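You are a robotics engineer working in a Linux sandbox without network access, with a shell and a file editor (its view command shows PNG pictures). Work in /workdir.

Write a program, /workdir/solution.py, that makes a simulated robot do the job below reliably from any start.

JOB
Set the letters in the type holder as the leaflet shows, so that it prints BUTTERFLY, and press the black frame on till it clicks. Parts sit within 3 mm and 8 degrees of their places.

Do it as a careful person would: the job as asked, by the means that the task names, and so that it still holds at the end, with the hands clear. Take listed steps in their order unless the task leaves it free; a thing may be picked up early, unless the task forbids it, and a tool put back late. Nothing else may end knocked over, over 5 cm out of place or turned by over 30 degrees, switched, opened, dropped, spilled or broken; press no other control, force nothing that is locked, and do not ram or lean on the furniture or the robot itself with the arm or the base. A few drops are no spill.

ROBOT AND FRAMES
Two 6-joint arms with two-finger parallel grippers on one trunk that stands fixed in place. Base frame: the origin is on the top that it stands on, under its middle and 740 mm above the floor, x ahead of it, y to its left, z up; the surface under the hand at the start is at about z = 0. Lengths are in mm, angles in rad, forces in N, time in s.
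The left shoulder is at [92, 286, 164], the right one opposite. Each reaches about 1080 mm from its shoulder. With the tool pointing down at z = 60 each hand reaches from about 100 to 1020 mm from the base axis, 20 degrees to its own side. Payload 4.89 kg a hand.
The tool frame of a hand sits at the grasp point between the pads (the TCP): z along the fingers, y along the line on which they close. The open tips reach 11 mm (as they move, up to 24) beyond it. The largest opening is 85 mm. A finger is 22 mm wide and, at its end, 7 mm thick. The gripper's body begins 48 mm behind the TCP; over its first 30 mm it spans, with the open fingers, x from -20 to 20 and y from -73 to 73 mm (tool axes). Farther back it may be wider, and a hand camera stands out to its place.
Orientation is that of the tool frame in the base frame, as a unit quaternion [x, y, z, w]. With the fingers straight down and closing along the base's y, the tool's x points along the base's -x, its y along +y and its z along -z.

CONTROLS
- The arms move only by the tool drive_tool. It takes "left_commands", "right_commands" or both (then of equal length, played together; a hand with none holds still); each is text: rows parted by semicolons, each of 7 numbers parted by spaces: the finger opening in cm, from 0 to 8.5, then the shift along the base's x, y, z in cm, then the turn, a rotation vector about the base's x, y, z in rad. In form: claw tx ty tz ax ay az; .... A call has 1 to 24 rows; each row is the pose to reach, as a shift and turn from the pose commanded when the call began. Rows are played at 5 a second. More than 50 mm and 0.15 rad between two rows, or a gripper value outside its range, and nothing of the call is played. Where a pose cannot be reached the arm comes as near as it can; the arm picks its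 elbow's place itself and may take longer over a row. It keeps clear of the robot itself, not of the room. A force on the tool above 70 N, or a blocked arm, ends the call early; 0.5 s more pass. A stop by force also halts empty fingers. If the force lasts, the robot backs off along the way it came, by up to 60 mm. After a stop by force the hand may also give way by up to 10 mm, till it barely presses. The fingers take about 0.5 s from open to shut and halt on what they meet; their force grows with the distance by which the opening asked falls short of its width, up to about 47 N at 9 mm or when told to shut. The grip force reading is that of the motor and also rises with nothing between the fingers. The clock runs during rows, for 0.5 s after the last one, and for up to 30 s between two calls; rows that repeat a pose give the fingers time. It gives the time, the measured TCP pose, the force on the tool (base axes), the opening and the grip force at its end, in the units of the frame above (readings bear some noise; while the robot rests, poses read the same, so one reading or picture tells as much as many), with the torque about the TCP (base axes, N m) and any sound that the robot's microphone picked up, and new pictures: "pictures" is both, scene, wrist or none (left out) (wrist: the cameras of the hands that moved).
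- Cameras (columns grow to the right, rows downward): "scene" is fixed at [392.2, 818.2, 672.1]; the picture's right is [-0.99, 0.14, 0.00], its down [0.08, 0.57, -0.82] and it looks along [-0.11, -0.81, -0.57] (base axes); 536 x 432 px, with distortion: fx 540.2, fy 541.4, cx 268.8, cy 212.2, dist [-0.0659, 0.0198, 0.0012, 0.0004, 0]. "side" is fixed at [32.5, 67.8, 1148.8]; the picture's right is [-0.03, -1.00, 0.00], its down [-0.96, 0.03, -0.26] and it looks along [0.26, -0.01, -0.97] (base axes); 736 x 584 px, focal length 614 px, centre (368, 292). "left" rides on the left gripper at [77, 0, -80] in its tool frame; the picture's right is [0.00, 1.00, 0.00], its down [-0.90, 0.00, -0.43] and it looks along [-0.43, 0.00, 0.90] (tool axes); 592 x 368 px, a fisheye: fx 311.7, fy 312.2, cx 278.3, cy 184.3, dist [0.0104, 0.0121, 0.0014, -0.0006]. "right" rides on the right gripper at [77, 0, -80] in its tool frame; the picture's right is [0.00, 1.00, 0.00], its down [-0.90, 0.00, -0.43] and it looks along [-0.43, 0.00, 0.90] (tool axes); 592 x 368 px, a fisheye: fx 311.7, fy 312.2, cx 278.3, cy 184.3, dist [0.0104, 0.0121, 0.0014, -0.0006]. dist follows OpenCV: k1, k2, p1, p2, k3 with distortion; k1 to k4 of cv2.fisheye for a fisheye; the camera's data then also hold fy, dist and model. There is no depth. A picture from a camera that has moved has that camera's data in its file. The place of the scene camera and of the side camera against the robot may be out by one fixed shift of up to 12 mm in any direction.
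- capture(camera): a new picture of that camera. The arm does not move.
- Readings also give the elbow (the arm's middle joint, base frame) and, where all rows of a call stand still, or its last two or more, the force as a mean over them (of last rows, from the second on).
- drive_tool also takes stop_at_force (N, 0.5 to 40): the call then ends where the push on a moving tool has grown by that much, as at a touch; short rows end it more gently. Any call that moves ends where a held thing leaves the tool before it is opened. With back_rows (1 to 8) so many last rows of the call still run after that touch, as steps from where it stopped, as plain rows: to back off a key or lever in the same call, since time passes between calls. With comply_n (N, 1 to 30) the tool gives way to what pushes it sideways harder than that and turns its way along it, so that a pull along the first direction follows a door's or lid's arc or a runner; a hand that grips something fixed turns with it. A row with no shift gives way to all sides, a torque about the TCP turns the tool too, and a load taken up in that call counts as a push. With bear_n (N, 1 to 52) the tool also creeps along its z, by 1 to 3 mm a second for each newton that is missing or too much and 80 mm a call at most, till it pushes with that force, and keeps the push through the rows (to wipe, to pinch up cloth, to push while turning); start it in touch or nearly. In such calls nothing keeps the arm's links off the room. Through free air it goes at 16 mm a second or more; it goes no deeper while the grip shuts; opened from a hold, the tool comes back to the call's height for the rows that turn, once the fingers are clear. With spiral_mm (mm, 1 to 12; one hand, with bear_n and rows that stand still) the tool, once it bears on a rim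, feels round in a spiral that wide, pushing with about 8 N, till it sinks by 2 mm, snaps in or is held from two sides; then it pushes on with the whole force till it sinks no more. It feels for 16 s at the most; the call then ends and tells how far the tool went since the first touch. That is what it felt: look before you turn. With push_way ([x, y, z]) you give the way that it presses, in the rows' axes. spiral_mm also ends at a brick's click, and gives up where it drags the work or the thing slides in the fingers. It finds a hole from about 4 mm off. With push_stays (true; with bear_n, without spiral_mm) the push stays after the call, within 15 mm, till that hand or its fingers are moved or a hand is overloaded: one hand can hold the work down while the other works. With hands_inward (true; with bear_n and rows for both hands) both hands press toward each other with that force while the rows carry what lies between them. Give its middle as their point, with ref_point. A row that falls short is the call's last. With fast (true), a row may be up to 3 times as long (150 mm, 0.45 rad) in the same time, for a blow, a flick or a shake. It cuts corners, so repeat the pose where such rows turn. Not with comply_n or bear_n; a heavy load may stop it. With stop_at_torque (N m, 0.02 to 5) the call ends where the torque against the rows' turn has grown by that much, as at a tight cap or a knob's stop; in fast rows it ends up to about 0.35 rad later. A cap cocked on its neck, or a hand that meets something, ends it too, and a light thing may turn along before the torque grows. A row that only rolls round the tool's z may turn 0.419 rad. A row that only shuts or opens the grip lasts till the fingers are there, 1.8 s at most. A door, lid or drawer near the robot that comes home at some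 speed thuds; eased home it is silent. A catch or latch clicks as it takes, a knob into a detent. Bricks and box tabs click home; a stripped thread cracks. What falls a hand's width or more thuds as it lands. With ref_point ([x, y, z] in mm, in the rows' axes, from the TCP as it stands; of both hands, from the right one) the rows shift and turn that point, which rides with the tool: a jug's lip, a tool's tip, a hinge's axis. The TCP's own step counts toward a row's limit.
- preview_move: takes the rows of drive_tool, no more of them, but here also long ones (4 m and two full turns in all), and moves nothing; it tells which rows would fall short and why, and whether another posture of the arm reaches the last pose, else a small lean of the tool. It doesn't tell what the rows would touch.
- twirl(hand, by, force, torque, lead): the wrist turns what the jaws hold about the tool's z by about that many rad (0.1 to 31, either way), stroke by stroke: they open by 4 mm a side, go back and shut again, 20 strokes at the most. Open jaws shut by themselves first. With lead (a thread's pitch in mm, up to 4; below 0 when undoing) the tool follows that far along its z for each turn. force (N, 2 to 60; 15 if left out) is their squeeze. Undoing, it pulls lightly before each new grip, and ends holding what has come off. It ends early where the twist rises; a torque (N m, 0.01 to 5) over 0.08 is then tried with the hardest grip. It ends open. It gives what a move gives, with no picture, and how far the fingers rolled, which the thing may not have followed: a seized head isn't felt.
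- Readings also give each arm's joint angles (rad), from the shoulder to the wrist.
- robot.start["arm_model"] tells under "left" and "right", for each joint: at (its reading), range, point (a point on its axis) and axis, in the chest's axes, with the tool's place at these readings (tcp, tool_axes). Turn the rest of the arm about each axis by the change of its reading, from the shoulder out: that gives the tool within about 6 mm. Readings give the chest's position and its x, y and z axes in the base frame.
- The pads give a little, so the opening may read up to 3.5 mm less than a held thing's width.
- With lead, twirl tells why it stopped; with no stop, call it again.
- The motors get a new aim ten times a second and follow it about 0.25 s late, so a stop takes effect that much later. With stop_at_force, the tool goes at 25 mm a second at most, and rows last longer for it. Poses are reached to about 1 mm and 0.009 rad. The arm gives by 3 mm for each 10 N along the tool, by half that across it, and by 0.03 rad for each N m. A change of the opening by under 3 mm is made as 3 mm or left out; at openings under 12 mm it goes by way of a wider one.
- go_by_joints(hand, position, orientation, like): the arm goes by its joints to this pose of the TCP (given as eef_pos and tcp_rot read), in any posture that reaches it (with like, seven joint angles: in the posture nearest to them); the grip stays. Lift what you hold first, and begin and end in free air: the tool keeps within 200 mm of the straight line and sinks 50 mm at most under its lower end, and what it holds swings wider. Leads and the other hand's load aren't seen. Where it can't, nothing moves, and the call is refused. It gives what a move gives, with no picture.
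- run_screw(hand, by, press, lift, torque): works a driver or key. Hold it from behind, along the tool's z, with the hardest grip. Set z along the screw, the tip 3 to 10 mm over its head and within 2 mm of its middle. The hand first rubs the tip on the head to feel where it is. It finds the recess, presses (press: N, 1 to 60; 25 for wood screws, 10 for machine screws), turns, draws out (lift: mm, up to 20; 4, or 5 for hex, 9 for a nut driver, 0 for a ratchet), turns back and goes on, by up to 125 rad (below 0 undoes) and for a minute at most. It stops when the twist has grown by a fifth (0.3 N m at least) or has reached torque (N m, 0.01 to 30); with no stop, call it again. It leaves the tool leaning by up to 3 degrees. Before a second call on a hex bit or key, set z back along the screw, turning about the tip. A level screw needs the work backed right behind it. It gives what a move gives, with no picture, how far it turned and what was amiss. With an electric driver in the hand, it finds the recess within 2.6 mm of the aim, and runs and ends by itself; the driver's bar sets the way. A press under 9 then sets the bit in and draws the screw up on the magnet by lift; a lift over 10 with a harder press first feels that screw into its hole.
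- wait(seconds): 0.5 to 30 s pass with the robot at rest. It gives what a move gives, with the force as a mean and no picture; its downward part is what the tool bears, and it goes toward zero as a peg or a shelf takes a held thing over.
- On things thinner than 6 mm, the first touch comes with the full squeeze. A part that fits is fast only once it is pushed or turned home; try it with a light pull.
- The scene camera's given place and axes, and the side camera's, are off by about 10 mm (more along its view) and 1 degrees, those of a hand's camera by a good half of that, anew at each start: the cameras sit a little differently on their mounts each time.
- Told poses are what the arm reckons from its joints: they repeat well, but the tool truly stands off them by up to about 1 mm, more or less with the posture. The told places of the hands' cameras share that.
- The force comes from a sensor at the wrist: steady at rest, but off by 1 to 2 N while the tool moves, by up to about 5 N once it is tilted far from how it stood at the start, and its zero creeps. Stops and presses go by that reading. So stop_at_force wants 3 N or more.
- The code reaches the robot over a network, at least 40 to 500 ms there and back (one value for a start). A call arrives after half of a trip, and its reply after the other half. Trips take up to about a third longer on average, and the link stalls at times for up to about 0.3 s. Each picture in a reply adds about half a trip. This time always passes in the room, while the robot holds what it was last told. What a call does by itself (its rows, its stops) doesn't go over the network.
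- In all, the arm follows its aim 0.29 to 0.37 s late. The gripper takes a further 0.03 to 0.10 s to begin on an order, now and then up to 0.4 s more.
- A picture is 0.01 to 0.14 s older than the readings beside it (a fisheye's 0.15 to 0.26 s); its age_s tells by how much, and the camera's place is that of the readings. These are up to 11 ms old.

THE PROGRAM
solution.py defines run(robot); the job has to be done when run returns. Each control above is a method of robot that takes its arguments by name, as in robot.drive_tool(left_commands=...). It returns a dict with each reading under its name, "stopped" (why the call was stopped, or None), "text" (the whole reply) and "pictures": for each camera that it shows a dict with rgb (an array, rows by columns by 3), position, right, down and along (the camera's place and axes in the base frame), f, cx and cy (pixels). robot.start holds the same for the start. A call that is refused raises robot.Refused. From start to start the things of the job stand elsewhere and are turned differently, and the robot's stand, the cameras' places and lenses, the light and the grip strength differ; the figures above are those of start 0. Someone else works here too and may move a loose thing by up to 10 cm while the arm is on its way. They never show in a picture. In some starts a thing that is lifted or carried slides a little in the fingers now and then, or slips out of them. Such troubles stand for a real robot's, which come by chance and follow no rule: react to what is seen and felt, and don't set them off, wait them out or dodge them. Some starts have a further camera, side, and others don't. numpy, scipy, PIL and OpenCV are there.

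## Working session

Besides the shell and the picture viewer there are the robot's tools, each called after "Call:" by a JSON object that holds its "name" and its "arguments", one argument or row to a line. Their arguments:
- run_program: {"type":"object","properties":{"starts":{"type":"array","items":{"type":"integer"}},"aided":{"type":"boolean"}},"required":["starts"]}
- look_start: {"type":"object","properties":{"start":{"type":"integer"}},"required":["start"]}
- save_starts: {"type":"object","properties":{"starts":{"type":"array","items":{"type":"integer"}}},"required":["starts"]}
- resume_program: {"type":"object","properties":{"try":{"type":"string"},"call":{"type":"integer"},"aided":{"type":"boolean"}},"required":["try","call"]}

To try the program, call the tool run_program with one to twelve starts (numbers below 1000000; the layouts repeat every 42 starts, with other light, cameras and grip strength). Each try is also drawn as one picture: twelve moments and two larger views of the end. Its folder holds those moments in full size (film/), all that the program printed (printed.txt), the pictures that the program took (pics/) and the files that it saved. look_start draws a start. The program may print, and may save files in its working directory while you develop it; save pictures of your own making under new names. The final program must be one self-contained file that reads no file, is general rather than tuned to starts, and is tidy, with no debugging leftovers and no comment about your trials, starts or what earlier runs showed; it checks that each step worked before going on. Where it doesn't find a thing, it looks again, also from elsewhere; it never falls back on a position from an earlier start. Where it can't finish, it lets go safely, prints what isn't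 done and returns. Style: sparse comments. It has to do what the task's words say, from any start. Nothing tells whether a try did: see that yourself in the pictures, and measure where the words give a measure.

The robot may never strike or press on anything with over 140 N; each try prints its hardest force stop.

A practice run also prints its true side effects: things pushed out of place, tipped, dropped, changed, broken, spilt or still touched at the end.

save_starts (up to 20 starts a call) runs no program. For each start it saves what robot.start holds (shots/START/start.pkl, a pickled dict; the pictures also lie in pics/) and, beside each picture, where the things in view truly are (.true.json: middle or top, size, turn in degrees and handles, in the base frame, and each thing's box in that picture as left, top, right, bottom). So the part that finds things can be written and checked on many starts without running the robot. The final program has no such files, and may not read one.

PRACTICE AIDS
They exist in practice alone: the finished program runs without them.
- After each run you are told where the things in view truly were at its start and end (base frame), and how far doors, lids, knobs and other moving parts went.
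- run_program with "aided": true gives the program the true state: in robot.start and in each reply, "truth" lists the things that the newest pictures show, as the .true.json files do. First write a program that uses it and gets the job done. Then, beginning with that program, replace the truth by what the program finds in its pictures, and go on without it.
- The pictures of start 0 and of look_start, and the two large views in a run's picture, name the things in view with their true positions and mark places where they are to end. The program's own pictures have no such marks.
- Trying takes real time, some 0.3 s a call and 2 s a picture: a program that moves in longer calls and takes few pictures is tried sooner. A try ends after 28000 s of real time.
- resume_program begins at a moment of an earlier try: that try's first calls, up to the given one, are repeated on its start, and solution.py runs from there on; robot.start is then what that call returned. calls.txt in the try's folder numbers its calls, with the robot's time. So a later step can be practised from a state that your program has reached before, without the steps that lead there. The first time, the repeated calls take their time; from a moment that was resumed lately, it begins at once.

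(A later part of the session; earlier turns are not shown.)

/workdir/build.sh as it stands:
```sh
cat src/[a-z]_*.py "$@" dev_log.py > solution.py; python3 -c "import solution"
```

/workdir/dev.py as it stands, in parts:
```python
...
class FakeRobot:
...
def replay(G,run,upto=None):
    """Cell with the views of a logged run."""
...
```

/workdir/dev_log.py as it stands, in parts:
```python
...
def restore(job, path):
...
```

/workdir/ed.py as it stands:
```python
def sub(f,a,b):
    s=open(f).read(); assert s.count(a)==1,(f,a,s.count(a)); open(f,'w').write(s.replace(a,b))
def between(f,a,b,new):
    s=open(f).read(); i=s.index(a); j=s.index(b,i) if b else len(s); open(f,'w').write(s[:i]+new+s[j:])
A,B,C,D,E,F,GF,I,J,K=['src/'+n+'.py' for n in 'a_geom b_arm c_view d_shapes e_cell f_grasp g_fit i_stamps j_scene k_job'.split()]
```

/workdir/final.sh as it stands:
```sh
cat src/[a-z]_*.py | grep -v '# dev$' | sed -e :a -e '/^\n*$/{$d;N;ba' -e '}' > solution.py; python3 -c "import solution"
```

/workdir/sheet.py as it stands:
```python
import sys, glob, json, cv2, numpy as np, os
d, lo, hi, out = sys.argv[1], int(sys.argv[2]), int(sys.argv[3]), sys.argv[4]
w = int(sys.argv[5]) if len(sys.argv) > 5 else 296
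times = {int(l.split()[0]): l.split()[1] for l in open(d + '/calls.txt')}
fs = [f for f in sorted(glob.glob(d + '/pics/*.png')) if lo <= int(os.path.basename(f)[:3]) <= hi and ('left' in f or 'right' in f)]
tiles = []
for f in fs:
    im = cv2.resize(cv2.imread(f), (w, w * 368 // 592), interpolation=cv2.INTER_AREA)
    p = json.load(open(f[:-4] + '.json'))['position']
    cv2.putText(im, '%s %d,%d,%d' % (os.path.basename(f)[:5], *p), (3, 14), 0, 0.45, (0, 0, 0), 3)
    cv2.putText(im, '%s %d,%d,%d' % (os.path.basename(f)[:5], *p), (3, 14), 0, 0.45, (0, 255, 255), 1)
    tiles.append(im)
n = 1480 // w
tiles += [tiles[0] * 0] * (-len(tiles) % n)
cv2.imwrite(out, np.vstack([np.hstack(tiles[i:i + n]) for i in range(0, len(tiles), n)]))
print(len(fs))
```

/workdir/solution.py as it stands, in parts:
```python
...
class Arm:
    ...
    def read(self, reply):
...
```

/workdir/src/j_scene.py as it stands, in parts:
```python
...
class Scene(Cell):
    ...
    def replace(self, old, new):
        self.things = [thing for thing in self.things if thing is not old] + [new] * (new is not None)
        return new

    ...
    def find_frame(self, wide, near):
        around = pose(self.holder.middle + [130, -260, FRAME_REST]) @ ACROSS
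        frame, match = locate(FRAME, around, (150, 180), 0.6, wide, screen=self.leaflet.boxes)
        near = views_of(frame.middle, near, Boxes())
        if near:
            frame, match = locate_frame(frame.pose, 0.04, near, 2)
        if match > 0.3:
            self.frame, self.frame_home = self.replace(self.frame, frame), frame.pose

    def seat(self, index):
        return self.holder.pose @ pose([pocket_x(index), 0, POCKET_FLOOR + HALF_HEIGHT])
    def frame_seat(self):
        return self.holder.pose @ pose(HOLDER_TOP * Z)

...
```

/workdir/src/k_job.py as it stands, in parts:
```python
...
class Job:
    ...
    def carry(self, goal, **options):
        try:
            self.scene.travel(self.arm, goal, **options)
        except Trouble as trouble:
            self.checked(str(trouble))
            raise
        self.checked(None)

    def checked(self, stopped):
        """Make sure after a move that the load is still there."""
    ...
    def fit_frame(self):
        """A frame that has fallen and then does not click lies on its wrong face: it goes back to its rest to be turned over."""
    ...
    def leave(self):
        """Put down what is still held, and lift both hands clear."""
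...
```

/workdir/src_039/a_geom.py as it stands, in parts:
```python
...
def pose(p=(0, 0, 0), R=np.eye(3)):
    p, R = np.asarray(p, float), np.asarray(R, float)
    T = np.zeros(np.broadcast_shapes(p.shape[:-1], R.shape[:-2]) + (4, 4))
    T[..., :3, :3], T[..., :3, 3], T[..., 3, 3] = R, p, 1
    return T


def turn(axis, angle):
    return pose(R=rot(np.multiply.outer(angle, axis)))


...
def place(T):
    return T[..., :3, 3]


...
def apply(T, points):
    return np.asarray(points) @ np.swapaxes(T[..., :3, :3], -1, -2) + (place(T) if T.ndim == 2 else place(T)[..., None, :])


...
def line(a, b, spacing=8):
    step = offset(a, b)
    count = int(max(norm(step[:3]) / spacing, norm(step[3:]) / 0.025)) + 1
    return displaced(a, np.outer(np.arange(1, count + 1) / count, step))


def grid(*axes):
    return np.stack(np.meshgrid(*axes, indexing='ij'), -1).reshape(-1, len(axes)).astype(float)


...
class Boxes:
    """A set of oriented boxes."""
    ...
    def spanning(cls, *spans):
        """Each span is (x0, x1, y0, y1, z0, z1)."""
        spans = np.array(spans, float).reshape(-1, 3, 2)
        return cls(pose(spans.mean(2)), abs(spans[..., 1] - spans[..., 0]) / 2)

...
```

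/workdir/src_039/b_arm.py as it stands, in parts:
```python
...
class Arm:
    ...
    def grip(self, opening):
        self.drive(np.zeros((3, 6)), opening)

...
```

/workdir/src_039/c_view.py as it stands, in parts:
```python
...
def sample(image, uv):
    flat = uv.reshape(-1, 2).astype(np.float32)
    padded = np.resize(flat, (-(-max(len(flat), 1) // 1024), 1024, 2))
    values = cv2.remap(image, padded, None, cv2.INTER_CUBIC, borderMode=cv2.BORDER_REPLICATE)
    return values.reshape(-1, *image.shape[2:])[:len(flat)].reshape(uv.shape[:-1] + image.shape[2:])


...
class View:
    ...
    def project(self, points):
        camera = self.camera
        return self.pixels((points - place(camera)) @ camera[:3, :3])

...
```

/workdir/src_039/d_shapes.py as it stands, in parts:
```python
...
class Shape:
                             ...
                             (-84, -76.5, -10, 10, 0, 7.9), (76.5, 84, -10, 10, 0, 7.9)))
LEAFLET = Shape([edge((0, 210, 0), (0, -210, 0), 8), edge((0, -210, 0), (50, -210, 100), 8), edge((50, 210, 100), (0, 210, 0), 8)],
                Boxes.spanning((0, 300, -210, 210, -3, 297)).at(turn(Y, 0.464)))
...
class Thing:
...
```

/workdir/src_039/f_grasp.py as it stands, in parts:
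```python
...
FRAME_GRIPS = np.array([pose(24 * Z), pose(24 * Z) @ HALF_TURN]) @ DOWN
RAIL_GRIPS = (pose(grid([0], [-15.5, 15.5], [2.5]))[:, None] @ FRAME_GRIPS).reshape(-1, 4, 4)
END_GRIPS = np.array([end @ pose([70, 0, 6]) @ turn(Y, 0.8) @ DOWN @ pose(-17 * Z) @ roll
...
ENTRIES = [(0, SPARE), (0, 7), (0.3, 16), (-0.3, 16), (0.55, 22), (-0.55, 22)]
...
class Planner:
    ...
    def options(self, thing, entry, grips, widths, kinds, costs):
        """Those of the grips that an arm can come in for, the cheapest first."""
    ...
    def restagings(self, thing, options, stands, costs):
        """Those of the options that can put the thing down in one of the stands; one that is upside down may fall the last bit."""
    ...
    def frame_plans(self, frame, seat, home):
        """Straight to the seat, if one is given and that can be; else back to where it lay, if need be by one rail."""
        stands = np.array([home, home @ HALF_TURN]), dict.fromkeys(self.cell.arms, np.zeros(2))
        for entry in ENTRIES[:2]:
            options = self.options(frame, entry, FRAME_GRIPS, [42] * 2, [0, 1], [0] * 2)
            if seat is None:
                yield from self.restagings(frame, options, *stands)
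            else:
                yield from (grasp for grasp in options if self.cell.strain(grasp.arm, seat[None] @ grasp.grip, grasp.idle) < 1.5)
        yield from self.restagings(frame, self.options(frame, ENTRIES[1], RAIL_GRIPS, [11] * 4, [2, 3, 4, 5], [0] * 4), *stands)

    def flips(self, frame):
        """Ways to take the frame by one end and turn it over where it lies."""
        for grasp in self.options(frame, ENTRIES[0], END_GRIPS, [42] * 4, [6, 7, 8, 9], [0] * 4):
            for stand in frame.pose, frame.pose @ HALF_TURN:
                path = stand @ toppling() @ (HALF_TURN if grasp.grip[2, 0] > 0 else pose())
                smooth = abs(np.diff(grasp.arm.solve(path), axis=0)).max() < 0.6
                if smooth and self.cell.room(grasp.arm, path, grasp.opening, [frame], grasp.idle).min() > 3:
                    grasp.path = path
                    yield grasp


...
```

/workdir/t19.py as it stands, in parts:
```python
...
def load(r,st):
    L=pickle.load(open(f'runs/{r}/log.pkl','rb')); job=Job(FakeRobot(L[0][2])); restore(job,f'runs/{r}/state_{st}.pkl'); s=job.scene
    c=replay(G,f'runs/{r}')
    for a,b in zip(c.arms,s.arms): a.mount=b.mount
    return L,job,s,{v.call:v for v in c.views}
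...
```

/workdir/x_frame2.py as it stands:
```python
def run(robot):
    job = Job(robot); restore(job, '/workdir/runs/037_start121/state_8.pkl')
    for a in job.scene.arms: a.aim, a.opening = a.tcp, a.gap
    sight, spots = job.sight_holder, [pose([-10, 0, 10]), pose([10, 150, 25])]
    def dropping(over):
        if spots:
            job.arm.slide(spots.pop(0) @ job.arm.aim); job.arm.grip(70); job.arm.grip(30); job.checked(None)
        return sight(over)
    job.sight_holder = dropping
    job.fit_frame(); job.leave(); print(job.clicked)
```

View /workdir/v/s042.png

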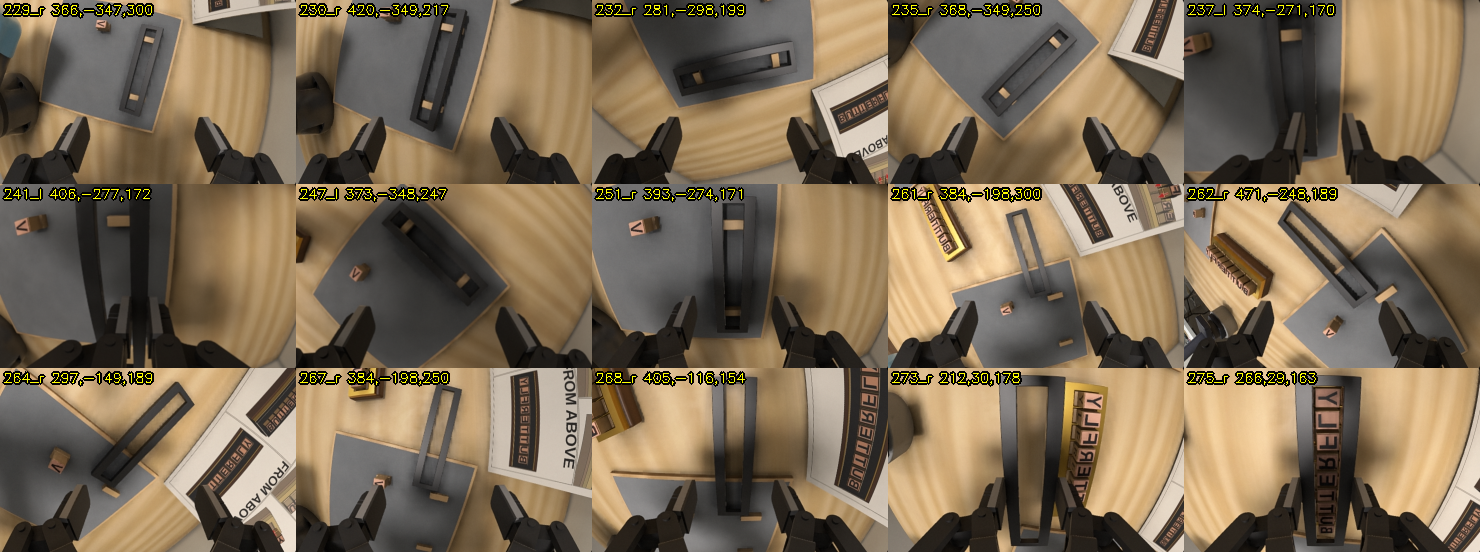

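```bash
cd /workdir && cat > t44.py <<'EOF'
from t19 import *
L = pickle.load(open('runs/042_start121/log.pkl', 'rb')); job = Job(FakeRobot(L[0][2])); restore(job, 'runs/037_start121/state_8.pkl'); s = job.scene
c = replay(G, 'runs/042_start121')
for a, b in zip(c.arms, s.arms): a.mount = b.mount
V = [v for v in c.views if 43 <= v.call <= 49]
home = pose([375, -348.5, 17]) @ turn(Z, np.radians(-104))
ims = []
for v in V[:4]:
    g = grid(np.arange(-90, 90, .25), np.arange(-35, 35, .25), [0])
    im = sample(v.rgb, v.project(apply(home, g))).reshape(720, 280, 3)[..., ::-1].transpose(1, 0, 2).copy()
    for x in range(-80, 81, 10): cv2.line(im, (360 + 4 * x, 0), (360 + 4 * x, 8 + 8 * (x % 50 == 0)), (0, 255, 255))
    for y in range(-30, 31, 10): cv2.line(im, (0, 140 + 4 * y), (720, 140 + 4 * y), (0, 255, 255)) if abs(y) == 20 else None
    ims.append(im)
cv2.imwrite('v/a.png', np.vstack([np.hstack(ims[:2]), np.hstack(ims[2:])]))
EOF
python3 t44.py
```

```text
(no output)
```

View /workdir/v/a.png

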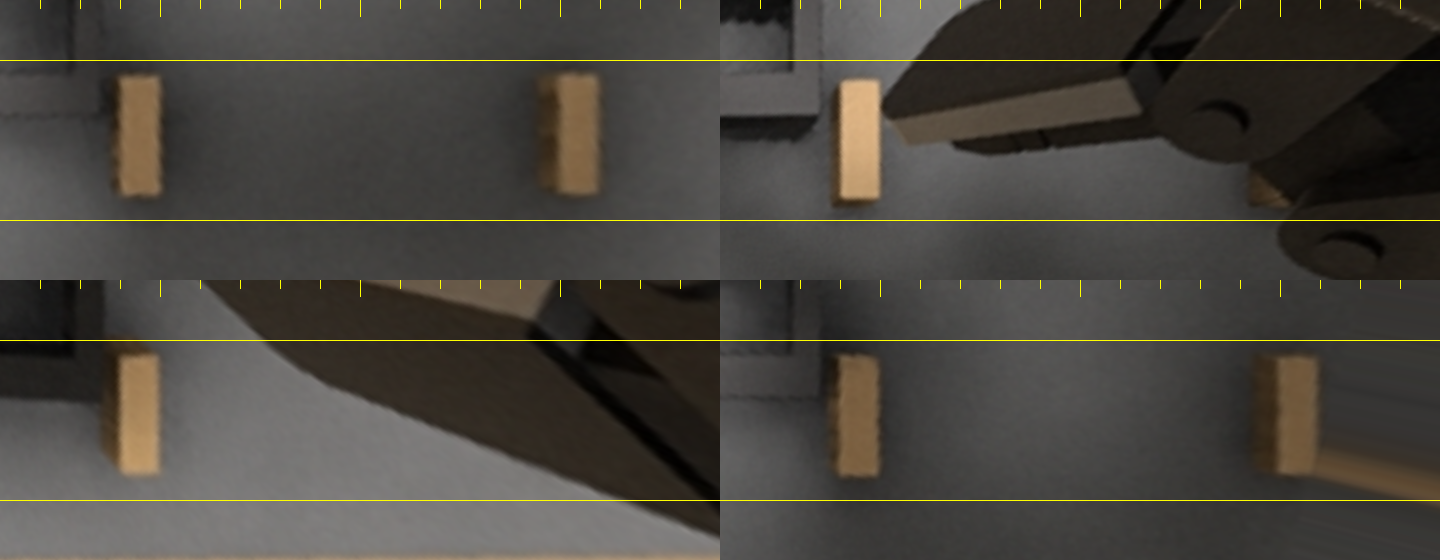

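```bash
cd /workdir && python3 - <<'EOF'
from ed import *
sub(D,"LEAFLET = Shape(","FRAME_BLOCKS = Shape([], Boxes.spanning((-60, -50, -15, 15, -9, 0), (50, 60, -15, 15, -9, 0)))\nLEAFLET = Shape(")
sub(J,"""            self.frame, self.frame_home = self.replace(self.frame, frame), frame.pose
""","""            self.frame, self.frame_home = self.replace(self.frame, frame), frame.pose
            self.things.append(Thing(FRAME_BLOCKS, frame.pose))
""")
sub(F,"RAIL_GRIPS = (pose(grid([0], [-15.5, 15.5], [2.5]))","RAIL_GRIPS = (pose(grid([0, -25, 25], [-15.5, 15.5], [2.5]))")
sub(F,"""        yield from self.restagings(frame, self.options(frame, ENTRIES[1], RAIL_GRIPS, [11] * 4, [2, 3, 4, 5], [0] * 4), *stands)
""","""        options = self.options(frame, ENTRIES[1], RAIL_GRIPS, [11] * 12, range(12), abs(place(RAIL_GRIPS)[:, 0]) / 25)
        yield from self.restagings(frame, options, *stands)
""")
sub(F,"[42] * 2, [0, 1], [0] * 2)","[42] * 2, range(2), [0] * 2)")
sub(F,"[42] * 4, [6, 7, 8, 9], [0] * 4)","[42] * 4, range(4), [0] * 4)")
EOF
cat > x_frame2.py <<'EOF'
def run(robot):
    job = Job(robot); restore(job, '/workdir/runs/037_start121/state_8.pkl'); s = job.scene
    s.things.append(Thing(FRAME_BLOCKS, s.frame_home))
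    for a in s.arms: a.aim, a.opening = a.tcp, a.gap
    sight = job.sight_holder
    spots = [s.frame_home @ pose([-45, -14, 60]), s.holder.pose @ pose([0, -35, 85]), s.frame_seat() @ pose([3, 4, 35])]
    def dropping(over):
        if spots:
            job.carry(spots.pop(0) @ inv(job.held)); job.arm.grip(70); job.arm.grip(30); job.checked(None)
        return sight(over)
    job.sight_holder = dropping
    job.fit_frame(); job.leave(); print(job.clicked)
EOF
bash build.sh x_frame2.py
```

```text
(no output)
```

Call:
{"name": "resume_program", "arguments": {
  "try": "037_start121",
  "call": 177
}}

```text
start 121: the program ran to its end; ended at 947 s after 172 calls; force stops 0; side effects: none; picture: runs/043_start121/film.png
truly, at the start (base frame, mm): letter b stamp middle [435.0, 135.0, 23.0], turned -21.0 degrees; letter u stamp middle [182.0, -290.0, 23.0], turned 80.0 degrees; letter t stamp middle [110.0, 113.0, 15.0], turned 77.0 degrees; letter t stamp middle [447.0, -319.0, 15.0], turned 145.0 degrees; letter e stamp middle [371.0, 127.0, 23.0], turned -42.0 degrees; letter r stamp middle [236.0, 104.0, 23.0], turned -115.0 degrees; letter f stamp middle [172.0, -190.0, 7.0], turned -168.0 degrees; letter l stamp middle [187.0, 326.0, 23.0], turned 69.0 degrees; letter y stamp middle [250.0, 177.0, 23.0], turned -133.0 degrees; clamp frame middle [375.0, -349.0, 21.0], turned -104.0 degrees; stamp leaflet middle [573.0, -47.0, 133.0], turned -92.0 degrees; floral fabric middle [337.0, 480.0, 24.0], its own corners [[270.0, 570.0, 5.0], [211.0, 474.0, 0.0], [350.0, 391.0, 26.0], [460.0, 393.0, 1.0]], 23% lying open; letter a stamp middle [307.0, 278.0, 23.0], turned -90.0 degrees; letter board middle [307.0, 208.0, 4.0], turned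 -90.0 degrees; type holder middle [267.0, -47.0, 16.0], turned -90.0 degrees; letter p stamp middle [307.0, 138.0, 23.0], turned -83.0 degrees
truly, at the end (base frame, mm): letter b stamp middle [267.0, -114.0, 37.0], turned -90.0 degrees; letter u stamp middle [267.0, -97.0, 37.0], turned -90.0 degrees; letter t stamp middle [267.0, -79.0, 37.0], turned -90.0 degrees; letter t stamp middle [267.0, -63.0, 37.0], turned -90.0 degrees; letter e stamp middle [267.0, -45.0, 37.0], turned -90.0 degrees; letter r stamp middle [267.0, -28.0, 37.0], turned -90.0 degrees; letter f stamp middle [267.0, -11.0, 37.0], turned -90.0 degrees; letter l stamp middle [267.0, 6.0, 37.0], turned -90.0 degrees; letter y stamp middle [267.0, 23.0, 37.0], turned -90.0 degrees; clamp frame middle [267.0, -45.0, 36.0], turned 90.0 degrees; type holder middle [267.0, -45.0, 16.0], turned -90.0 degrees; letter p stamp middle [307.0, 138.0, 23.0], turned -83.0 degrees; letter v stamp middle [297.0, -267.0, 23.0], turned -99.0 degrees; stamp leaflet middle [573.0, -47.0, 133.0], turned -92.0 degrees; letter board middle [307.0, 208.0, 4.0], turned -90.0 degrees; type board middle [297.0, -329.0, 9.0], turned -104.0 degrees
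The frame has slipped out of the fingers.
The frame has slipped out of the fingers.
The frame has slipped out of the fingers.
The frame has slipped out of the fingers.
True
calls 173 real 628 cpu 157
```

```bash
cd /workdir && cut -c1-190 runs/043_start121/notes.txt | grep -av "holder\|gap"; python3 sheet.py runs/043_start121 220 500 v/s043.png 246
```

```text
1 468s frame 0.58 [ 1.43  0.19  0.08 -0.   -0.   -0.  ]
1 468s > frame [ 375.43 -348.24   17.04] -1.82 ('right', 0.7, 0, 0)
5 478s frame 0.57 [-0.21  0.07  0.03 -0.    0.    0.  ]
13 493s lost [ 371.4 -301.3  120. ]
14 496s frame search 0.82 [ 360.68 -297.29   14.02]
16 508s frame settled [0.35 0.32 0.31 0.24 0.2  0.68 0.68 0.4  0.39 0.39 0.68] [ 360.91 -297.4    13.27] [-0.    0.27]
17 532s > frame [ 360.91 -297.4    13.27] -1.86 ('left', 0.7, 2, 0)
20 542s frame 0.69 [ 0.31  0.09  0.26 -0.   -0.   -0.  ]
24 552s hold [0.79 0.79] [ 0.08  0.34 -0.24  0.01  0.03 -0.  ]
26 556s put [-0.19 -0.55 -0.87]
29 562s frame 0.42 [ 0.11  0.17  0.01 -0.    0.    0.01]
29 562s > frame [ 373.92 -348.81   16.97] -1.81 ('right', 0.7, 0, 0)
33 572s frame 0.55 [-0.97 -0.09 -0.05  0.   -0.    0.  ]
41 588s lost [231.6 -46.5 120.1]
42 591s frame search 0.75 [182.14 -50.03  -0.1 ]
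45 605s frame settled [0.7  0.28 0.29 0.22 0.23 0.66 0.66 0.47 0.46 0.35 0.28] [182.15 -50.72  -0.39] [-0. -0.]
47 629s > frame [182.15 -50.72  -0.39] -1.34 ('right', 0.7, 0, 0)
48 634s frame 0.82 [ 0.47 -0.28  0.02 -0.    0.   -0.  ]
57 650s lost [270.3 -49.8 120. ]
58 652s frame search 0.67 [313.42 -57.06  13.49]
60 666s frame settled [0.71 0.31 0.31 0.3  0.24 0.67 0.41 0.53 0.32 0.6  0.33] [316.88 -51.38  -0.55] [ 0. -0.]
61 691s > frame [316.88 -51.38  -0.55] -1.56 ('right', 0.7, 2, 0)
62 696s frame 0.82 [ 0.66  0.22 -0.01  0.    0.   -0.  ]
65 704s STOP stopped in row 2 (right hand): the held thing left the tool; the commanded pose is now the
65 704s left 1.60
68 707s lost [332.9 -51.4 119.5]
69 710s frame search 0.75 [325.57 -50.58  -1.06]
71 724s frame settled [0.7  0.38 0.28 0.25 0.27 0.66 0.65 0.33 0.41 0.59 0.66] [325.24 -49.93  -0.33] [ 0. -0.]
72 750s > frame [325.24 -49.93  -0.33] -1.53 ('right', 0.7, 2, 0)
73 756s frame 0.79 [ 0.62 -0.21 -0.03  0.    0.   -0.  ]
77 766s hold [0.65 0.66] [ 0.18  0.13 -0.41 -0.    0.03  0.  ]
79 770s put [-0.47 -0.27 -1.12]
83 776s frame 0.45 [-0.34  2.34 -0.05 -0.    0.   -0.01]
83 776s > frame [ 373.19 -346.36   16.9 ] -1.83 ('right', 0.7, 0, 0)
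85 778s frame 0.52 [ 0.18 -1.58 -0.13  0.   -0.    0.  ]
89 789s hold [0.78 0.78] [ 0.35 -0.38 -1.13 -0.   -0.    0.  ]
93 796s down (0, 0) [0.66 0.3  0.75]
99 806s press 16 [267.5 -47.1  63.3] [-0.8 -2.8 16.3] 
100 808s press 24 [267.6 -46.9  63.2] [-2.3 -3.8 22.3] 
101 811s press 32 [268.  -46.7  63.4] [-4.7 -6.2 33.4] 
102 813s press 40 [268.  -46.7  63.3] [-3.  -7.3 40.9] 
103 815s press 48 [268.1 -46.5  63.3] [-3.9 -7.9 46.6] 
108 822s press 16 [267.2  -7.5  63.1] [-2.5 -3.9 16. ] 
109 825s press 24 [267.3  -7.4  63.1] [-1.8 -4.5 24.1] 
110 828s press 32 [268.1  -7.1  63.2] [-2.2 -6.6 34.4] 
111 830s press 40 [268.3  -7.   63.2] [-2.6 -7.5 39.7] 
112 832s press 48 [268.5  -6.9  63.1] [-3.8 -8.8 47.6] 
114 834s STOP stopped in row 1 (right hand): the held thing left the tool; the commanded pose is now the
117 839s press 16 [266.8 -87.3  63.2] [-1.2 -2.2 14.3] 
118 842s press 24 [267.4 -87.7  63.5] [-0.8 -3.1 23.1] 
119 844s press 32 [268.  -87.4  63.2] [-3.6 -5.6 33.8] 
120 847s press 40 [268.1 -87.3  63.2] [-2.8 -6.6 41.9] 
121 849s press 48 [268.3 -87.2  63.1] [-3.9 -7.5 47.5] 
123 851s STOP stopped in row 1 (right hand): the held thing left the tool; the commanded pose is now the
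124 854s frame 0.65 [-2.41  0.75  0.03  0.   -0.    0.  ]
124 854s > frame [264.18 -46.44  31.16] -1.57 ('right', 0.7, 0, 0)
125 856s frame 0.73 [ 1.72 -0.31  0.05 -0.    0.   -0.  ]
129 867s hold [0.76 0.6 ] [ 0.42  0.41 -0.1   0.    0.    0.  ]
131 871s put [-0.17 -0.57 -0.26]
134 877s frame 0.44 [-0.36  2.03 -0.06 -0.    0.    0.  ]
134 877s > frame [ 373.48 -346.96   16.9 ] -1.82 ('right', 0.7, 3, 0)
135 881s frame 0.64 [ 0.06 -2.01 -0.12  0.   -0.   -0.01]
152 912s frame 0.56 [ 0.12  4.87  0.04 -0.   -0.   -0.03]
152 912s > frame [ 373.65 -344.11   16.82] -1.85 ('right', 0.7, 0, 0)
154 915s frame 0.55 [-0.28 -0.5  -0.02 -0.    0.    0.  ]
158 925s hold [0.85 0.85] [ 0.37 -0.35 -2.1   0.01  0.    0.  ]
162 933s down (0, 0) [-0.48  0.15  1.9 ]
168 941s press 16 [267.4 -45.9  64.2] [-3.6 -3.9 15.2] 
169 944s HEARD snap
169 944s press 24 [267.5 -46.4  63.3] [-4.2 -9.  24.1] snap
37
```

View /workdir/v/s043.png

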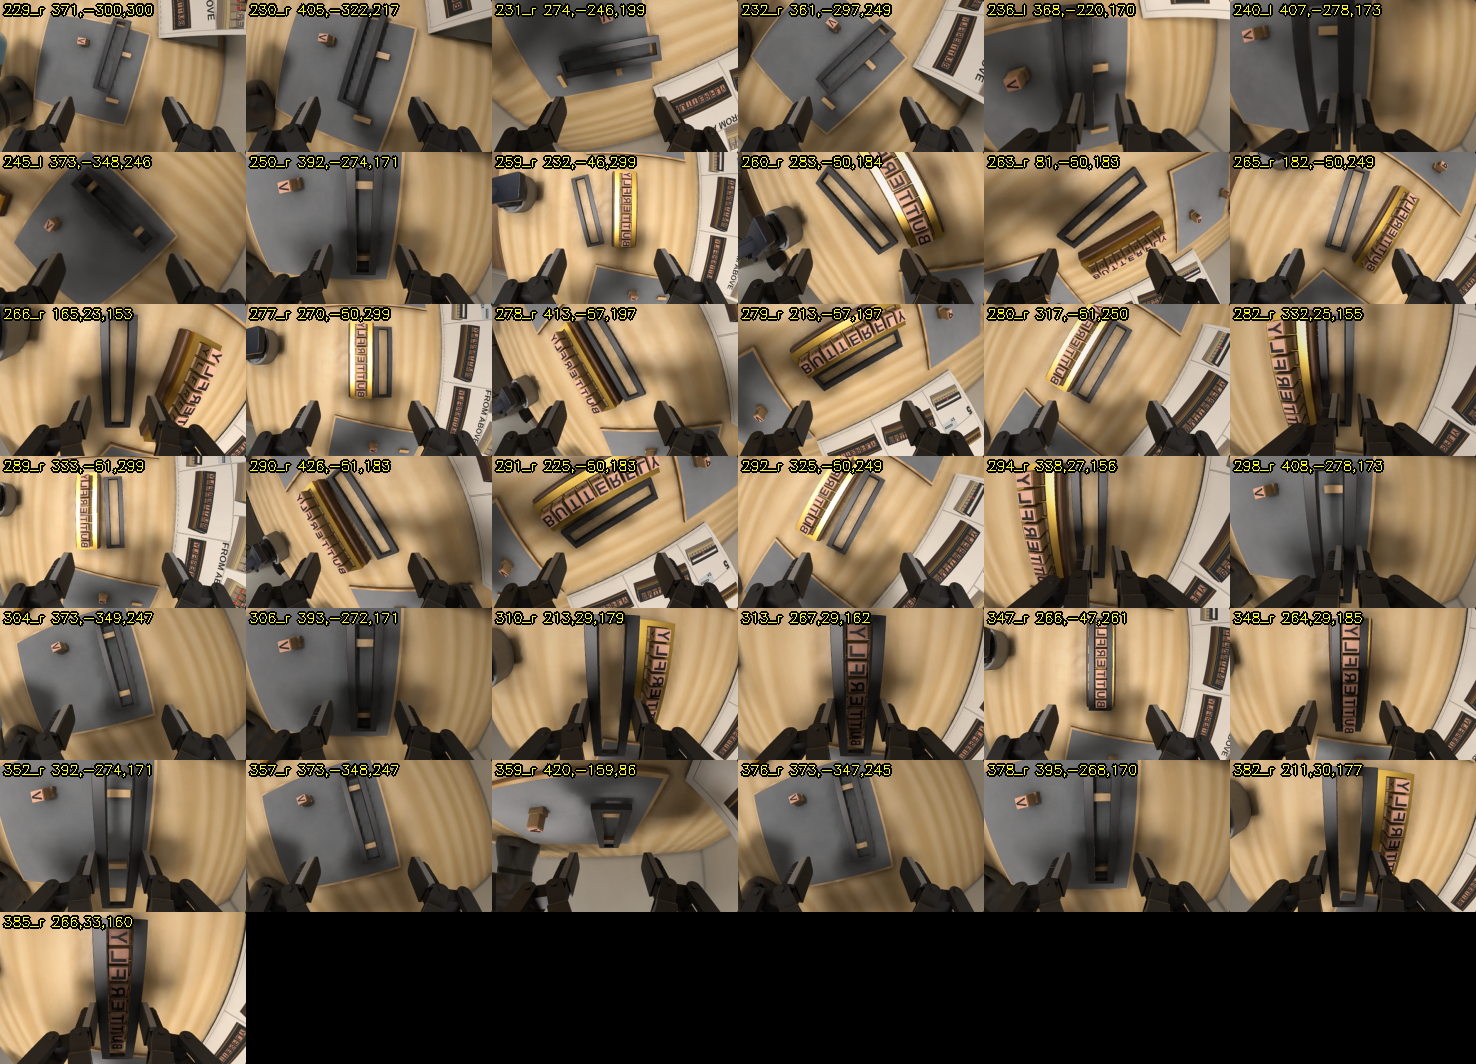

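```bash
cd /workdir && bash final.sh && awk 'length>138 {print FILENAME": "FNR": "length}' solution.py; grep -n "note(\|checkpoint\|open(\|pickle\|truth\|# dev" solution.py; wc -l solution.py; md5sum solution.py; python3 - <<'EOF'
import ast, re
src = open('solution.py').read(); tree = ast.parse(src)
names = [n.name for n in ast.walk(tree) if isinstance(n, (ast.FunctionDef, ast.ClassDef))]
names += [t.id for n in tree.body if isinstance(n, ast.Assign) for x in n.targets for t in ast.walk(x) if isinstance(t, ast.Name)]
print('unused:', [n for n in set(names) if len(re.findall(r'\b' + n + r'\b', src)) < 2])
EOF
diff solution_039.py solution.py | grep -c '^[<>]'; grep -n "^ *#" solution.py | cut -c1-170
```

```text
1989 solution.py
c018cee7bef5b8439e94fb857909a570  solution.py
unused: ['__add__', 'run']
68
36:# ---------------------------------------------------------------- geometry
162:# ---------------------------------------------------------------- the arms
324:# ---------------------------------------------------------------- pictures
459:# ---------------------------------------------------------------- models of the things
498:# A stamp's z points to its rubber face, its y to the top of its letter; the origin is its middle.
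540:# ---------------------------------------------------------------- moving among the things
706:# ---------------------------------------------------------------- ways to hold things
708:# The hold for setting a stamp: from above, clear of the letter before it, the camera over the empty pockets.
715:# Ways to come in, the surest first: by how much the jaws are askew (they square the stamp as they close), and their spare opening.
917:# ---------------------------------------------------------------- fitting models to pictures
1038:# ---------------------------------------------------------------- finding and reading the stamps
1057:# Where a letter reads the right way round: the rubber face, seen from within, and the label on the front.
1260:# ---------------------------------------------------------------- keeping track of the table
1612:# ---------------------------------------------------------------- the job
1625:    # ---- holding things
1750:    # ---- the stamps
1863:    # ---- the frame
1952:    # ---- the whole
```

Call:
{"name": "run_program", "arguments": {
  "starts": [271,420,424,426,428,433]
}}

```text
start 271: the program ran to its end; ended at 853 s after 287 calls; force stops 0; side effects: none; picture: runs/044_start271/film.png
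truly, at the start (base frame, mm): letter b stamp middle [422.0, 111.0, 23.0], turned 31.0 degrees; letter u stamp middle [212.0, -337.0, 18.0], turned -63.0 degrees; letter t stamp middle [204.0, 106.0, 15.0], turned -30.0 degrees; letter t stamp middle [333.0, -443.0, 23.0], turned 82.0 degrees; letter e stamp middle [511.0, 303.0, 7.0], turned 98.0 degrees; letter r stamp middle [254.0, 166.0, 23.0], turned 21.0 degrees; letter f stamp middle [209.0, -299.0, 7.0], turned 168.0 degrees; letter l stamp middle [284.0, 233.0, 23.0], turned -85.0 degrees; letter y stamp middle [514.0, 78.0, 7.0], turned -127.0 degrees; clamp frame middle [439.0, -377.0, 21.0], turned -90.0 degrees; stamp leaflet middle [627.0, -97.0, 133.0], turned -90.0 degrees; type holder middle [317.0, -97.0, 16.0], turned -90.0 degrees; floral fabric middle [387.0, 430.0, 24.0], its own corners [[320.0, 520.0, 5.0], [261.0, 424.0, 0.0], [400.0, 341.0, 26.0], [510.0, 343.0, 1.0]], 23% lying open; letter v stamp middle [344.0, -317.0, 23.0], turned -85.0 degrees; letter a stamp middle [364.0, 235.0, 23.0], turned -89.0 degrees; letter p stamp middle [367.0, 95.0, 23.0], turned -82.0 degrees
truly, at the end (base frame, mm): letter b stamp middle [317.0, -166.0, 37.0], turned -90.0 degrees; letter u stamp middle [317.0, -149.0, 37.0], turned -90.0 degrees; letter t stamp middle [317.0, -132.0, 37.0], turned -90.0 degrees; letter t stamp middle [317.0, -114.0, 37.0], turned -90.0 degrees; letter e stamp middle [317.0, -97.0, 37.0], turned -90.0 degrees; letter r stamp middle [317.0, -80.0, 37.0], turned -91.0 degrees; letter f stamp middle [317.0, -63.0, 37.0], turned -90.0 degrees; letter l stamp middle [317.0, -46.0, 37.0], turned -90.0 degrees; letter y stamp middle [317.0, -29.0, 37.0], turned -90.0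 degrees; clamp frame middle [317.0, -97.0, 36.0], turned -90.0 degrees; letter p stamp middle [367.0, 95.0, 23.0], turned -82.0 degrees; letter board middle [366.0, 165.0, 4.0], turned -89.0 degrees; type holder middle [317.0, -97.0, 16.0], turned -90.0 degrees; letter a stamp middle [364.0, 235.0, 23.0], turned -89.0 degrees; stamp leaflet middle [628.0, -97.0, 133.0], turned -90.0 degrees; letter v stamp middle [344.0, -317.0, 23.0], turned -85.0 degrees
The stamp has slipped out of the fingers.
BUTTERFLY is set, and the frame has clicked on.

start 420: the program ran to its end; ended at 601 s after 240 calls; force stops 0; side effects: none; picture: runs/044_start420/film.png
truly, at the start (base frame, mm): letter b stamp middle [331.0, 268.0, 23.0], turned -110.0 degrees; letter u stamp middle [222.0, -466.0, 15.0], turned -95.0 degrees; letter t stamp middle [207.0, 110.0, 7.0], turned -178.0 degrees; letter t stamp middle [325.0, -237.0, 23.0], turned -92.0 degrees; letter e stamp middle [323.0, 144.0, 23.0], turned -92.0 degrees; letter r stamp middle [209.0, 61.0, 7.0], turned 6.0 degrees; letter f stamp middle [174.0, -232.0, 15.0], turned -49.0 degrees; letter l stamp middle [119.0, 35.0, 15.0], turned -146.0 degrees; letter y stamp middle [498.0, 44.0, 15.0], turned -158.0 degrees; clamp frame middle [458.0, -330.0, 21.0], turned -88.0 degrees; stamp leaflet middle [629.0, -109.0, 133.0], turned -90.0 degrees; floral fabric middle [387.0, 430.0, 24.0], its own corners [[320.0, 520.0, 5.0], [261.0, 424.0, 0.0], [400.0, 341.0, 26.0], [510.0, 343.0, 1.0]], 23% lying open; letter v stamp middle [361.0, -273.0, 23.0], turned -83.0 degrees; letter a stamp middle [357.0, 228.0, 23.0], turned -90.0 degrees; type holder middle [317.0, -97.0, 16.0], turned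 -90.0 degrees; type board middle [378.0, -333.0, 9.0], turned -88.0 degrees
truly, at the end (base frame, mm): letter b stamp middle [316.0, -166.0, 37.0], turned -90.0 degrees; letter u stamp middle [316.0, -148.0, 37.0], turned -90.0 degrees; letter t stamp middle [316.0, -114.0, 37.0], turned -90.0 degrees; letter t stamp middle [316.0, -131.0, 37.0], turned -90.0 degrees; letter e stamp middle [317.0, -97.0, 37.0], turned -89.0 degrees; letter r stamp middle [316.0, -79.0, 37.0], turned -90.0 degrees; letter f stamp middle [317.0, -62.0, 37.0], turned -89.0 degrees; letter l stamp middle [317.0, -45.0, 37.0], turned -90.0 degrees; letter y stamp middle [317.0, -28.0, 37.0], turned -90.0 degrees; clamp frame middle [317.0, -97.0, 36.0], turned -90.0 degrees; type holder middle [317.0, -97.0, 16.0], turned -90.0 degrees; letter v stamp middle [361.0, -273.0, 23.0], turned -83.0 degrees; letter p stamp middle [357.0, 88.0, 23.0], turned -83.0 degrees; type board middle [378.0, -333.0, 9.0], turned -88.0 degrees; stamp leaflet middle [629.0, -109.0, 133.0], turned -90.0 degrees; letter board middle [357.0, 158.0, 4.0], turned -90.0 degrees
BUTTERFLY is set, and the frame has clicked on.

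start 424: the program ran to its end; ended at 604 s after 235 calls; force stops 0; side effects: none; picture: runs/044_start424/film.png
truly, at the start (base frame, mm): letter b stamp middle [434.0, 280.0, 23.0], turned 152.0 degrees; letter u stamp middle [148.0, -242.0, 15.0], turned -117.0 degrees; letter t stamp middle [235.0, 316.0, 23.0], turned -71.0 degrees; letter t stamp middle [288.0, -264.0, 23.0], turned 86.0 degrees; letter e stamp middle [254.0, 390.0, 23.0], turned 145.0 degrees; letter r stamp middle [154.0, 223.0, 7.0], turned -179.0 degrees; letter f stamp middle [215.0, -195.0, 23.0], turned 16.0 degrees; letter l stamp middle [138.0, 183.0, 7.0], turned 45.0 degrees; letter y stamp middle [336.0, 124.0, 15.0], turned 113.0 degrees; clamp frame middle [411.0, -267.0, 21.0], turned -89.0 degrees; stamp leaflet middle [578.0, 7.0, 133.0], turned -90.0 degrees; type holder middle [267.0, 3.0, 16.0], turned -90.0 degrees; floral fabric middle [337.0, 530.0, 24.0], its own corners [[270.0, 620.0, 5.0], [211.0, 524.0, 0.0], [350.0, 441.0, 26.0], [460.0, 443.0, 1.0]], 23% lying open; letter p stamp middle [306.0, 197.0, 23.0], turned -87.0 degrees; letter board middle [311.0, 267.0, 4.0], turned -94.0 degrees; letter v stamp middle [315.0, -208.0, 23.0], turned -84.0 degrees
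truly, at the end (base frame, mm): letter b stamp middle [265.0, -65.0, 37.0], turned -90.0 degrees; letter u stamp middle [265.0, -48.0, 37.0], turned -90.0 degrees; letter t stamp middle [265.0, -31.0, 37.0], turned -90.0 degrees; letter t stamp middle [265.0, -14.0, 37.0], turned -90.0 degrees; letter e stamp middle [266.0, 3.0, 37.0], turned -90.0 degrees; letter r stamp middle [266.0, 21.0, 37.0], turned -90.0 degrees; letter f stamp middle [266.0, 38.0, 37.0], turned -91.0 degrees; letter l stamp middle [266.0, 55.0, 37.0], turned -90.0 degrees; letter y stamp middle [266.0, 72.0, 37.0], turned -91.0 degrees; clamp frame middle [266.0, 4.0, 36.0], turned -91.0 degrees; type holder middle [266.0, 4.0, 16.0], turned -90.0 degrees; letter p stamp middle [306.0, 197.0, 23.0], turned -87.0 degrees; letter v stamp middle [315.0, -208.0, 23.0], turned -84.0 degrees; stamp leaflet middle [578.0, 7.0, 133.0], turned -90.0 degrees; letter board middle [311.0, 267.0, 4.0], turned -94.0 degrees; type board middle [331.0, -268.0, 9.0], turned -89.0 degrees
BUTTERFLY is set, and the frame has clicked on.

start 426: the program ran to its end; ended at 550 s after 212 calls; force stops 0; side effects: none; picture: runs/044_start426/film.png
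truly, at the start (base frame, mm): letter b stamp middle [345.0, 269.0, 23.0], turned 141.0 degrees; letter u stamp middle [162.0, -354.0, 15.0], turned -103.0 degrees; letter t stamp middle [199.0, 255.0, 23.0], turned 134.0 degrees; letter t stamp middle [281.0, -385.0, 23.0], turned 100.0 degrees; letter e stamp middle [244.0, 104.0, 23.0], turned -124.0 degrees; letter r stamp middle [238.0, 258.0, 23.0], turned 1.0 degrees; letter f stamp middle [205.0, -260.0, 23.0], turned -22.0 degrees; letter l stamp middle [102.0, 128.0, 15.0], turned 165.0 degrees; letter y stamp middle [433.0, 100.0, 23.0], turned -119.0 degrees; clamp frame middle [387.0, -302.0, 21.0], turned -90.0 degrees; stamp leaflet middle [576.0, -68.0, 133.0], turned -89.0 degrees; type holder middle [267.0, -47.0, 16.0], turned -90.0 degrees; floral fabric middle [337.0, 480.0, 24.0], its own corners [[270.0, 570.0, 5.0], [211.0, 474.0, 0.0], [350.0, 391.0, 26.0], [460.0, 393.0, 1.0]], 23% lying open; letter v stamp middle [292.0, -242.0, 23.0], turned -85.0 degrees; letter p stamp middle [307.0, 138.0, 23.0], turned -83.0 degrees; letter a stamp middle [307.0, 278.0, 23.0], turned -90.0 degrees
truly, at the end (base frame, mm): letter b stamp middle [265.0, -115.0, 37.0], turned -90.0 degrees; letter u stamp middle [266.0, -98.0, 37.0], turned -90.0 degrees; letter t stamp middle [265.0, -81.0, 37.0], turned -90.0 degrees; letter t stamp middle [265.0, -63.0, 37.0], turned -90.0 degrees; letter e stamp middle [266.0, -46.0, 37.0], turned -90.0 degrees; letter r stamp middle [266.0, -29.0, 37.0], turned -90.0 degrees; letter f stamp middle [266.0, -12.0, 37.0], turned -90.0 degrees; letter l stamp middle [266.0, 5.0, 37.0], turned -91.0 degrees; letter y stamp middle [266.0, 22.0, 37.0], turned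 -90.0 degrees; clamp frame middle [266.0, -47.0, 36.0], turned -90.0 degrees; type holder middle [266.0, -47.0, 16.0], turned -90.0 degrees; letter p stamp middle [307.0, 138.0, 23.0], turned -83.0 degrees; letter v stamp middle [292.0, -242.0, 23.0], turned -85.0 degrees; stamp leaflet middle [576.0, -68.0, 133.0], turned -89.0 degrees; letter board middle [307.0, 208.0, 4.0], turned -90.0 degrees; type board middle [307.0, -302.0, 9.0], turned -90.0 degrees
BUTTERFLY is set, and the frame has clicked on.

start 428: the program ran to its end; ended at 494 s after 193 calls; force stops 0; side effects: none; picture: runs/044_start428/film.png
truly, at the start (base frame, mm): letter b stamp middle [449.0, 127.0, 23.0], turned 76.0 degrees; letter u stamp middle [233.0, -393.0, 23.0], turned 74.0 degrees; letter t stamp middle [116.0, 105.0, 15.0], turned 151.0 degrees; letter t stamp middle [339.0, -377.0, 23.0], turned 143.0 degrees; letter e stamp middle [372.0, 151.0, 23.0], turned -106.0 degrees; letter r stamp middle [182.0, 315.0, 23.0], turned 174.0 degrees; letter f stamp middle [226.0, -230.0, 23.0], turned -26.0 degrees; letter l stamp middle [230.0, 313.0, 23.0], turned 92.0 degrees; letter y stamp middle [309.0, 318.0, 23.0], turned -140.0 degrees; clamp frame middle [397.0, -318.0, 21.0], turned -91.0 degrees; stamp leaflet middle [581.0, -61.0, 133.0], turned -91.0 degrees; floral fabric middle [337.0, 480.0, 24.0], its own corners [[270.0, 570.0, 5.0], [211.0, 474.0, 0.0], [350.0, 391.0, 26.0], [460.0, 393.0, 1.0]], 23% lying open; letter a stamp middle [305.0, 280.0, 23.0], turned -84.0 degrees; letter v stamp middle [303.0, -256.0, 23.0], turned -86.0 degrees; journal leaflet middle [539.0, 889.0, 93.0], turned -90.0 degrees; type board middle [317.0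, -316.0, 9.0], turned -91.0 degrees
truly, at the end (base frame, mm): letter b stamp middle [266.0, -116.0, 37.0], turned -90.0 degrees; letter u stamp middle [266.0, -99.0, 37.0], turned -90.0 degrees; letter t stamp middle [266.0, -82.0, 37.0], turned -91.0 degrees; letter t stamp middle [266.0, -65.0, 37.0], turned -91.0 degrees; letter e stamp middle [266.0, -47.0, 37.0], turned -91.0 degrees; letter r stamp middle [266.0, -30.0, 37.0], turned -90.0 degrees; letter f stamp middle [266.0, -13.0, 37.0], turned -91.0 degrees; letter l stamp middle [266.0, 4.0, 37.0], turned -90.0 degrees; letter y stamp middle [266.0, 21.0, 37.0], turned -90.0 degrees; clamp frame middle [266.0, -47.0, 36.0], turned -90.0 degrees; type holder middle [266.0, -47.0, 16.0], turned -90.0 degrees; letter p stamp middle [320.0, 141.0, 23.0], turned -77.0 degrees; letter v stamp middle [303.0, -256.0, 23.0], turned -86.0 degrees; stamp leaflet middle [581.0, -61.0, 133.0], turned -91.0 degrees; letter board middle [312.0, 210.0, 4.0], turned -84.0 degrees; type board middle [317.0, -316.0, 9.0], turned -91.0 degrees
BUTTERFLY is set, and the frame has clicked on.

start 433: the program ran to its end; ended at 1158 s after 388 calls; force stops 0; side effects: none; picture: runs/044_start433/film.png
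truly, at the start (base frame, mm): letter b stamp middle [458.0, 142.0, 23.0], turned -61.0 degrees; letter u stamp middle [249.0, -280.0, 23.0], turned 32.0 degrees; letter t stamp middle [248.0, 217.0, 23.0], turned -105.0 degrees; letter t stamp middle [345.0, -374.0, 23.0], turned 28.0 degrees; letter e stamp middle [462.0, 374.0, 19.0], turned -155.0 degrees; letter r stamp middle [259.0, 282.0, 23.0], turned 92.0 degrees; letter f stamp middle [213.0, -192.0, 19.0], turned 115.0 degrees; letter l stamp middle [265.0, 348.0, 23.0], turned -48.0 degrees; letter y stamp middle [496.0, 270.0, 23.0], turned 21.0 degrees; clamp frame middle [448.0, -253.0, 21.0], turned -83.0 degrees; stamp leaflet middle [627.0, 3.0, 133.0], turned -90.0 degrees; floral fabric middle [387.0, 530.0, 24.0], its own corners [[320.0, 620.0, 5.0], [261.0, 524.0, 0.0], [400.0, 441.0, 26.0], [510.0, 443.0, 1.0]], 23% lying open; letter a stamp middle [379.0, 317.0, 23.0], turned -97.0 degrees; letter v stamp middle [346.0, -206.0, 23.0], turned -78.0 degrees; type holder middle [317.0, 3.0, 16.0], turned -90.0 degrees; letter board middle [371.0, 248.0, 4.0], turned -97.0 degrees
truly, at the end (base frame, mm): letter b stamp middle [317.0, -65.0, 37.0], turned -90.0 degrees; letter u stamp middle [318.0, -48.0, 37.0], turned -90.0 degrees; letter t stamp middle [318.0, -14.0, 37.0], turned -90.0 degrees; letter t stamp middle [318.0, -31.0, 37.0], turned -90.0 degrees; letter e stamp middle [318.0, 3.0, 37.0], turned -90.0 degrees; letter r stamp middle [318.0, 21.0, 37.0], turned -90.0 degrees; letter f stamp middle [318.0, 38.0, 37.0], turned -90.0 degrees; letter l stamp middle [318.0, 55.0, 37.0], turned -90.0 degrees; letter y stamp middle [318.0, 72.0, 37.0], turned -90.0 degrees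; clamp frame middle [317.0, 4.0, 36.0], turned -90.0 degrees; letter v stamp middle [346.0, -205.0, 23.0], turned -78.0 degrees; type board middle [368.0, -263.0, 9.0], turned -83.0 degrees; type holder middle [317.0, 4.0, 16.0], turned -90.0 degrees; stamp leaflet middle [627.0, 3.0, 133.0], turned -90.0 degrees
The stamp has slipped out of the fingers.
The stamp has slipped out of the fingers.
The stamp has slipped out of the fingers.
The frame has slipped out of the fingers.
BUTTERFLY is set, and the frame has clicked on.
```

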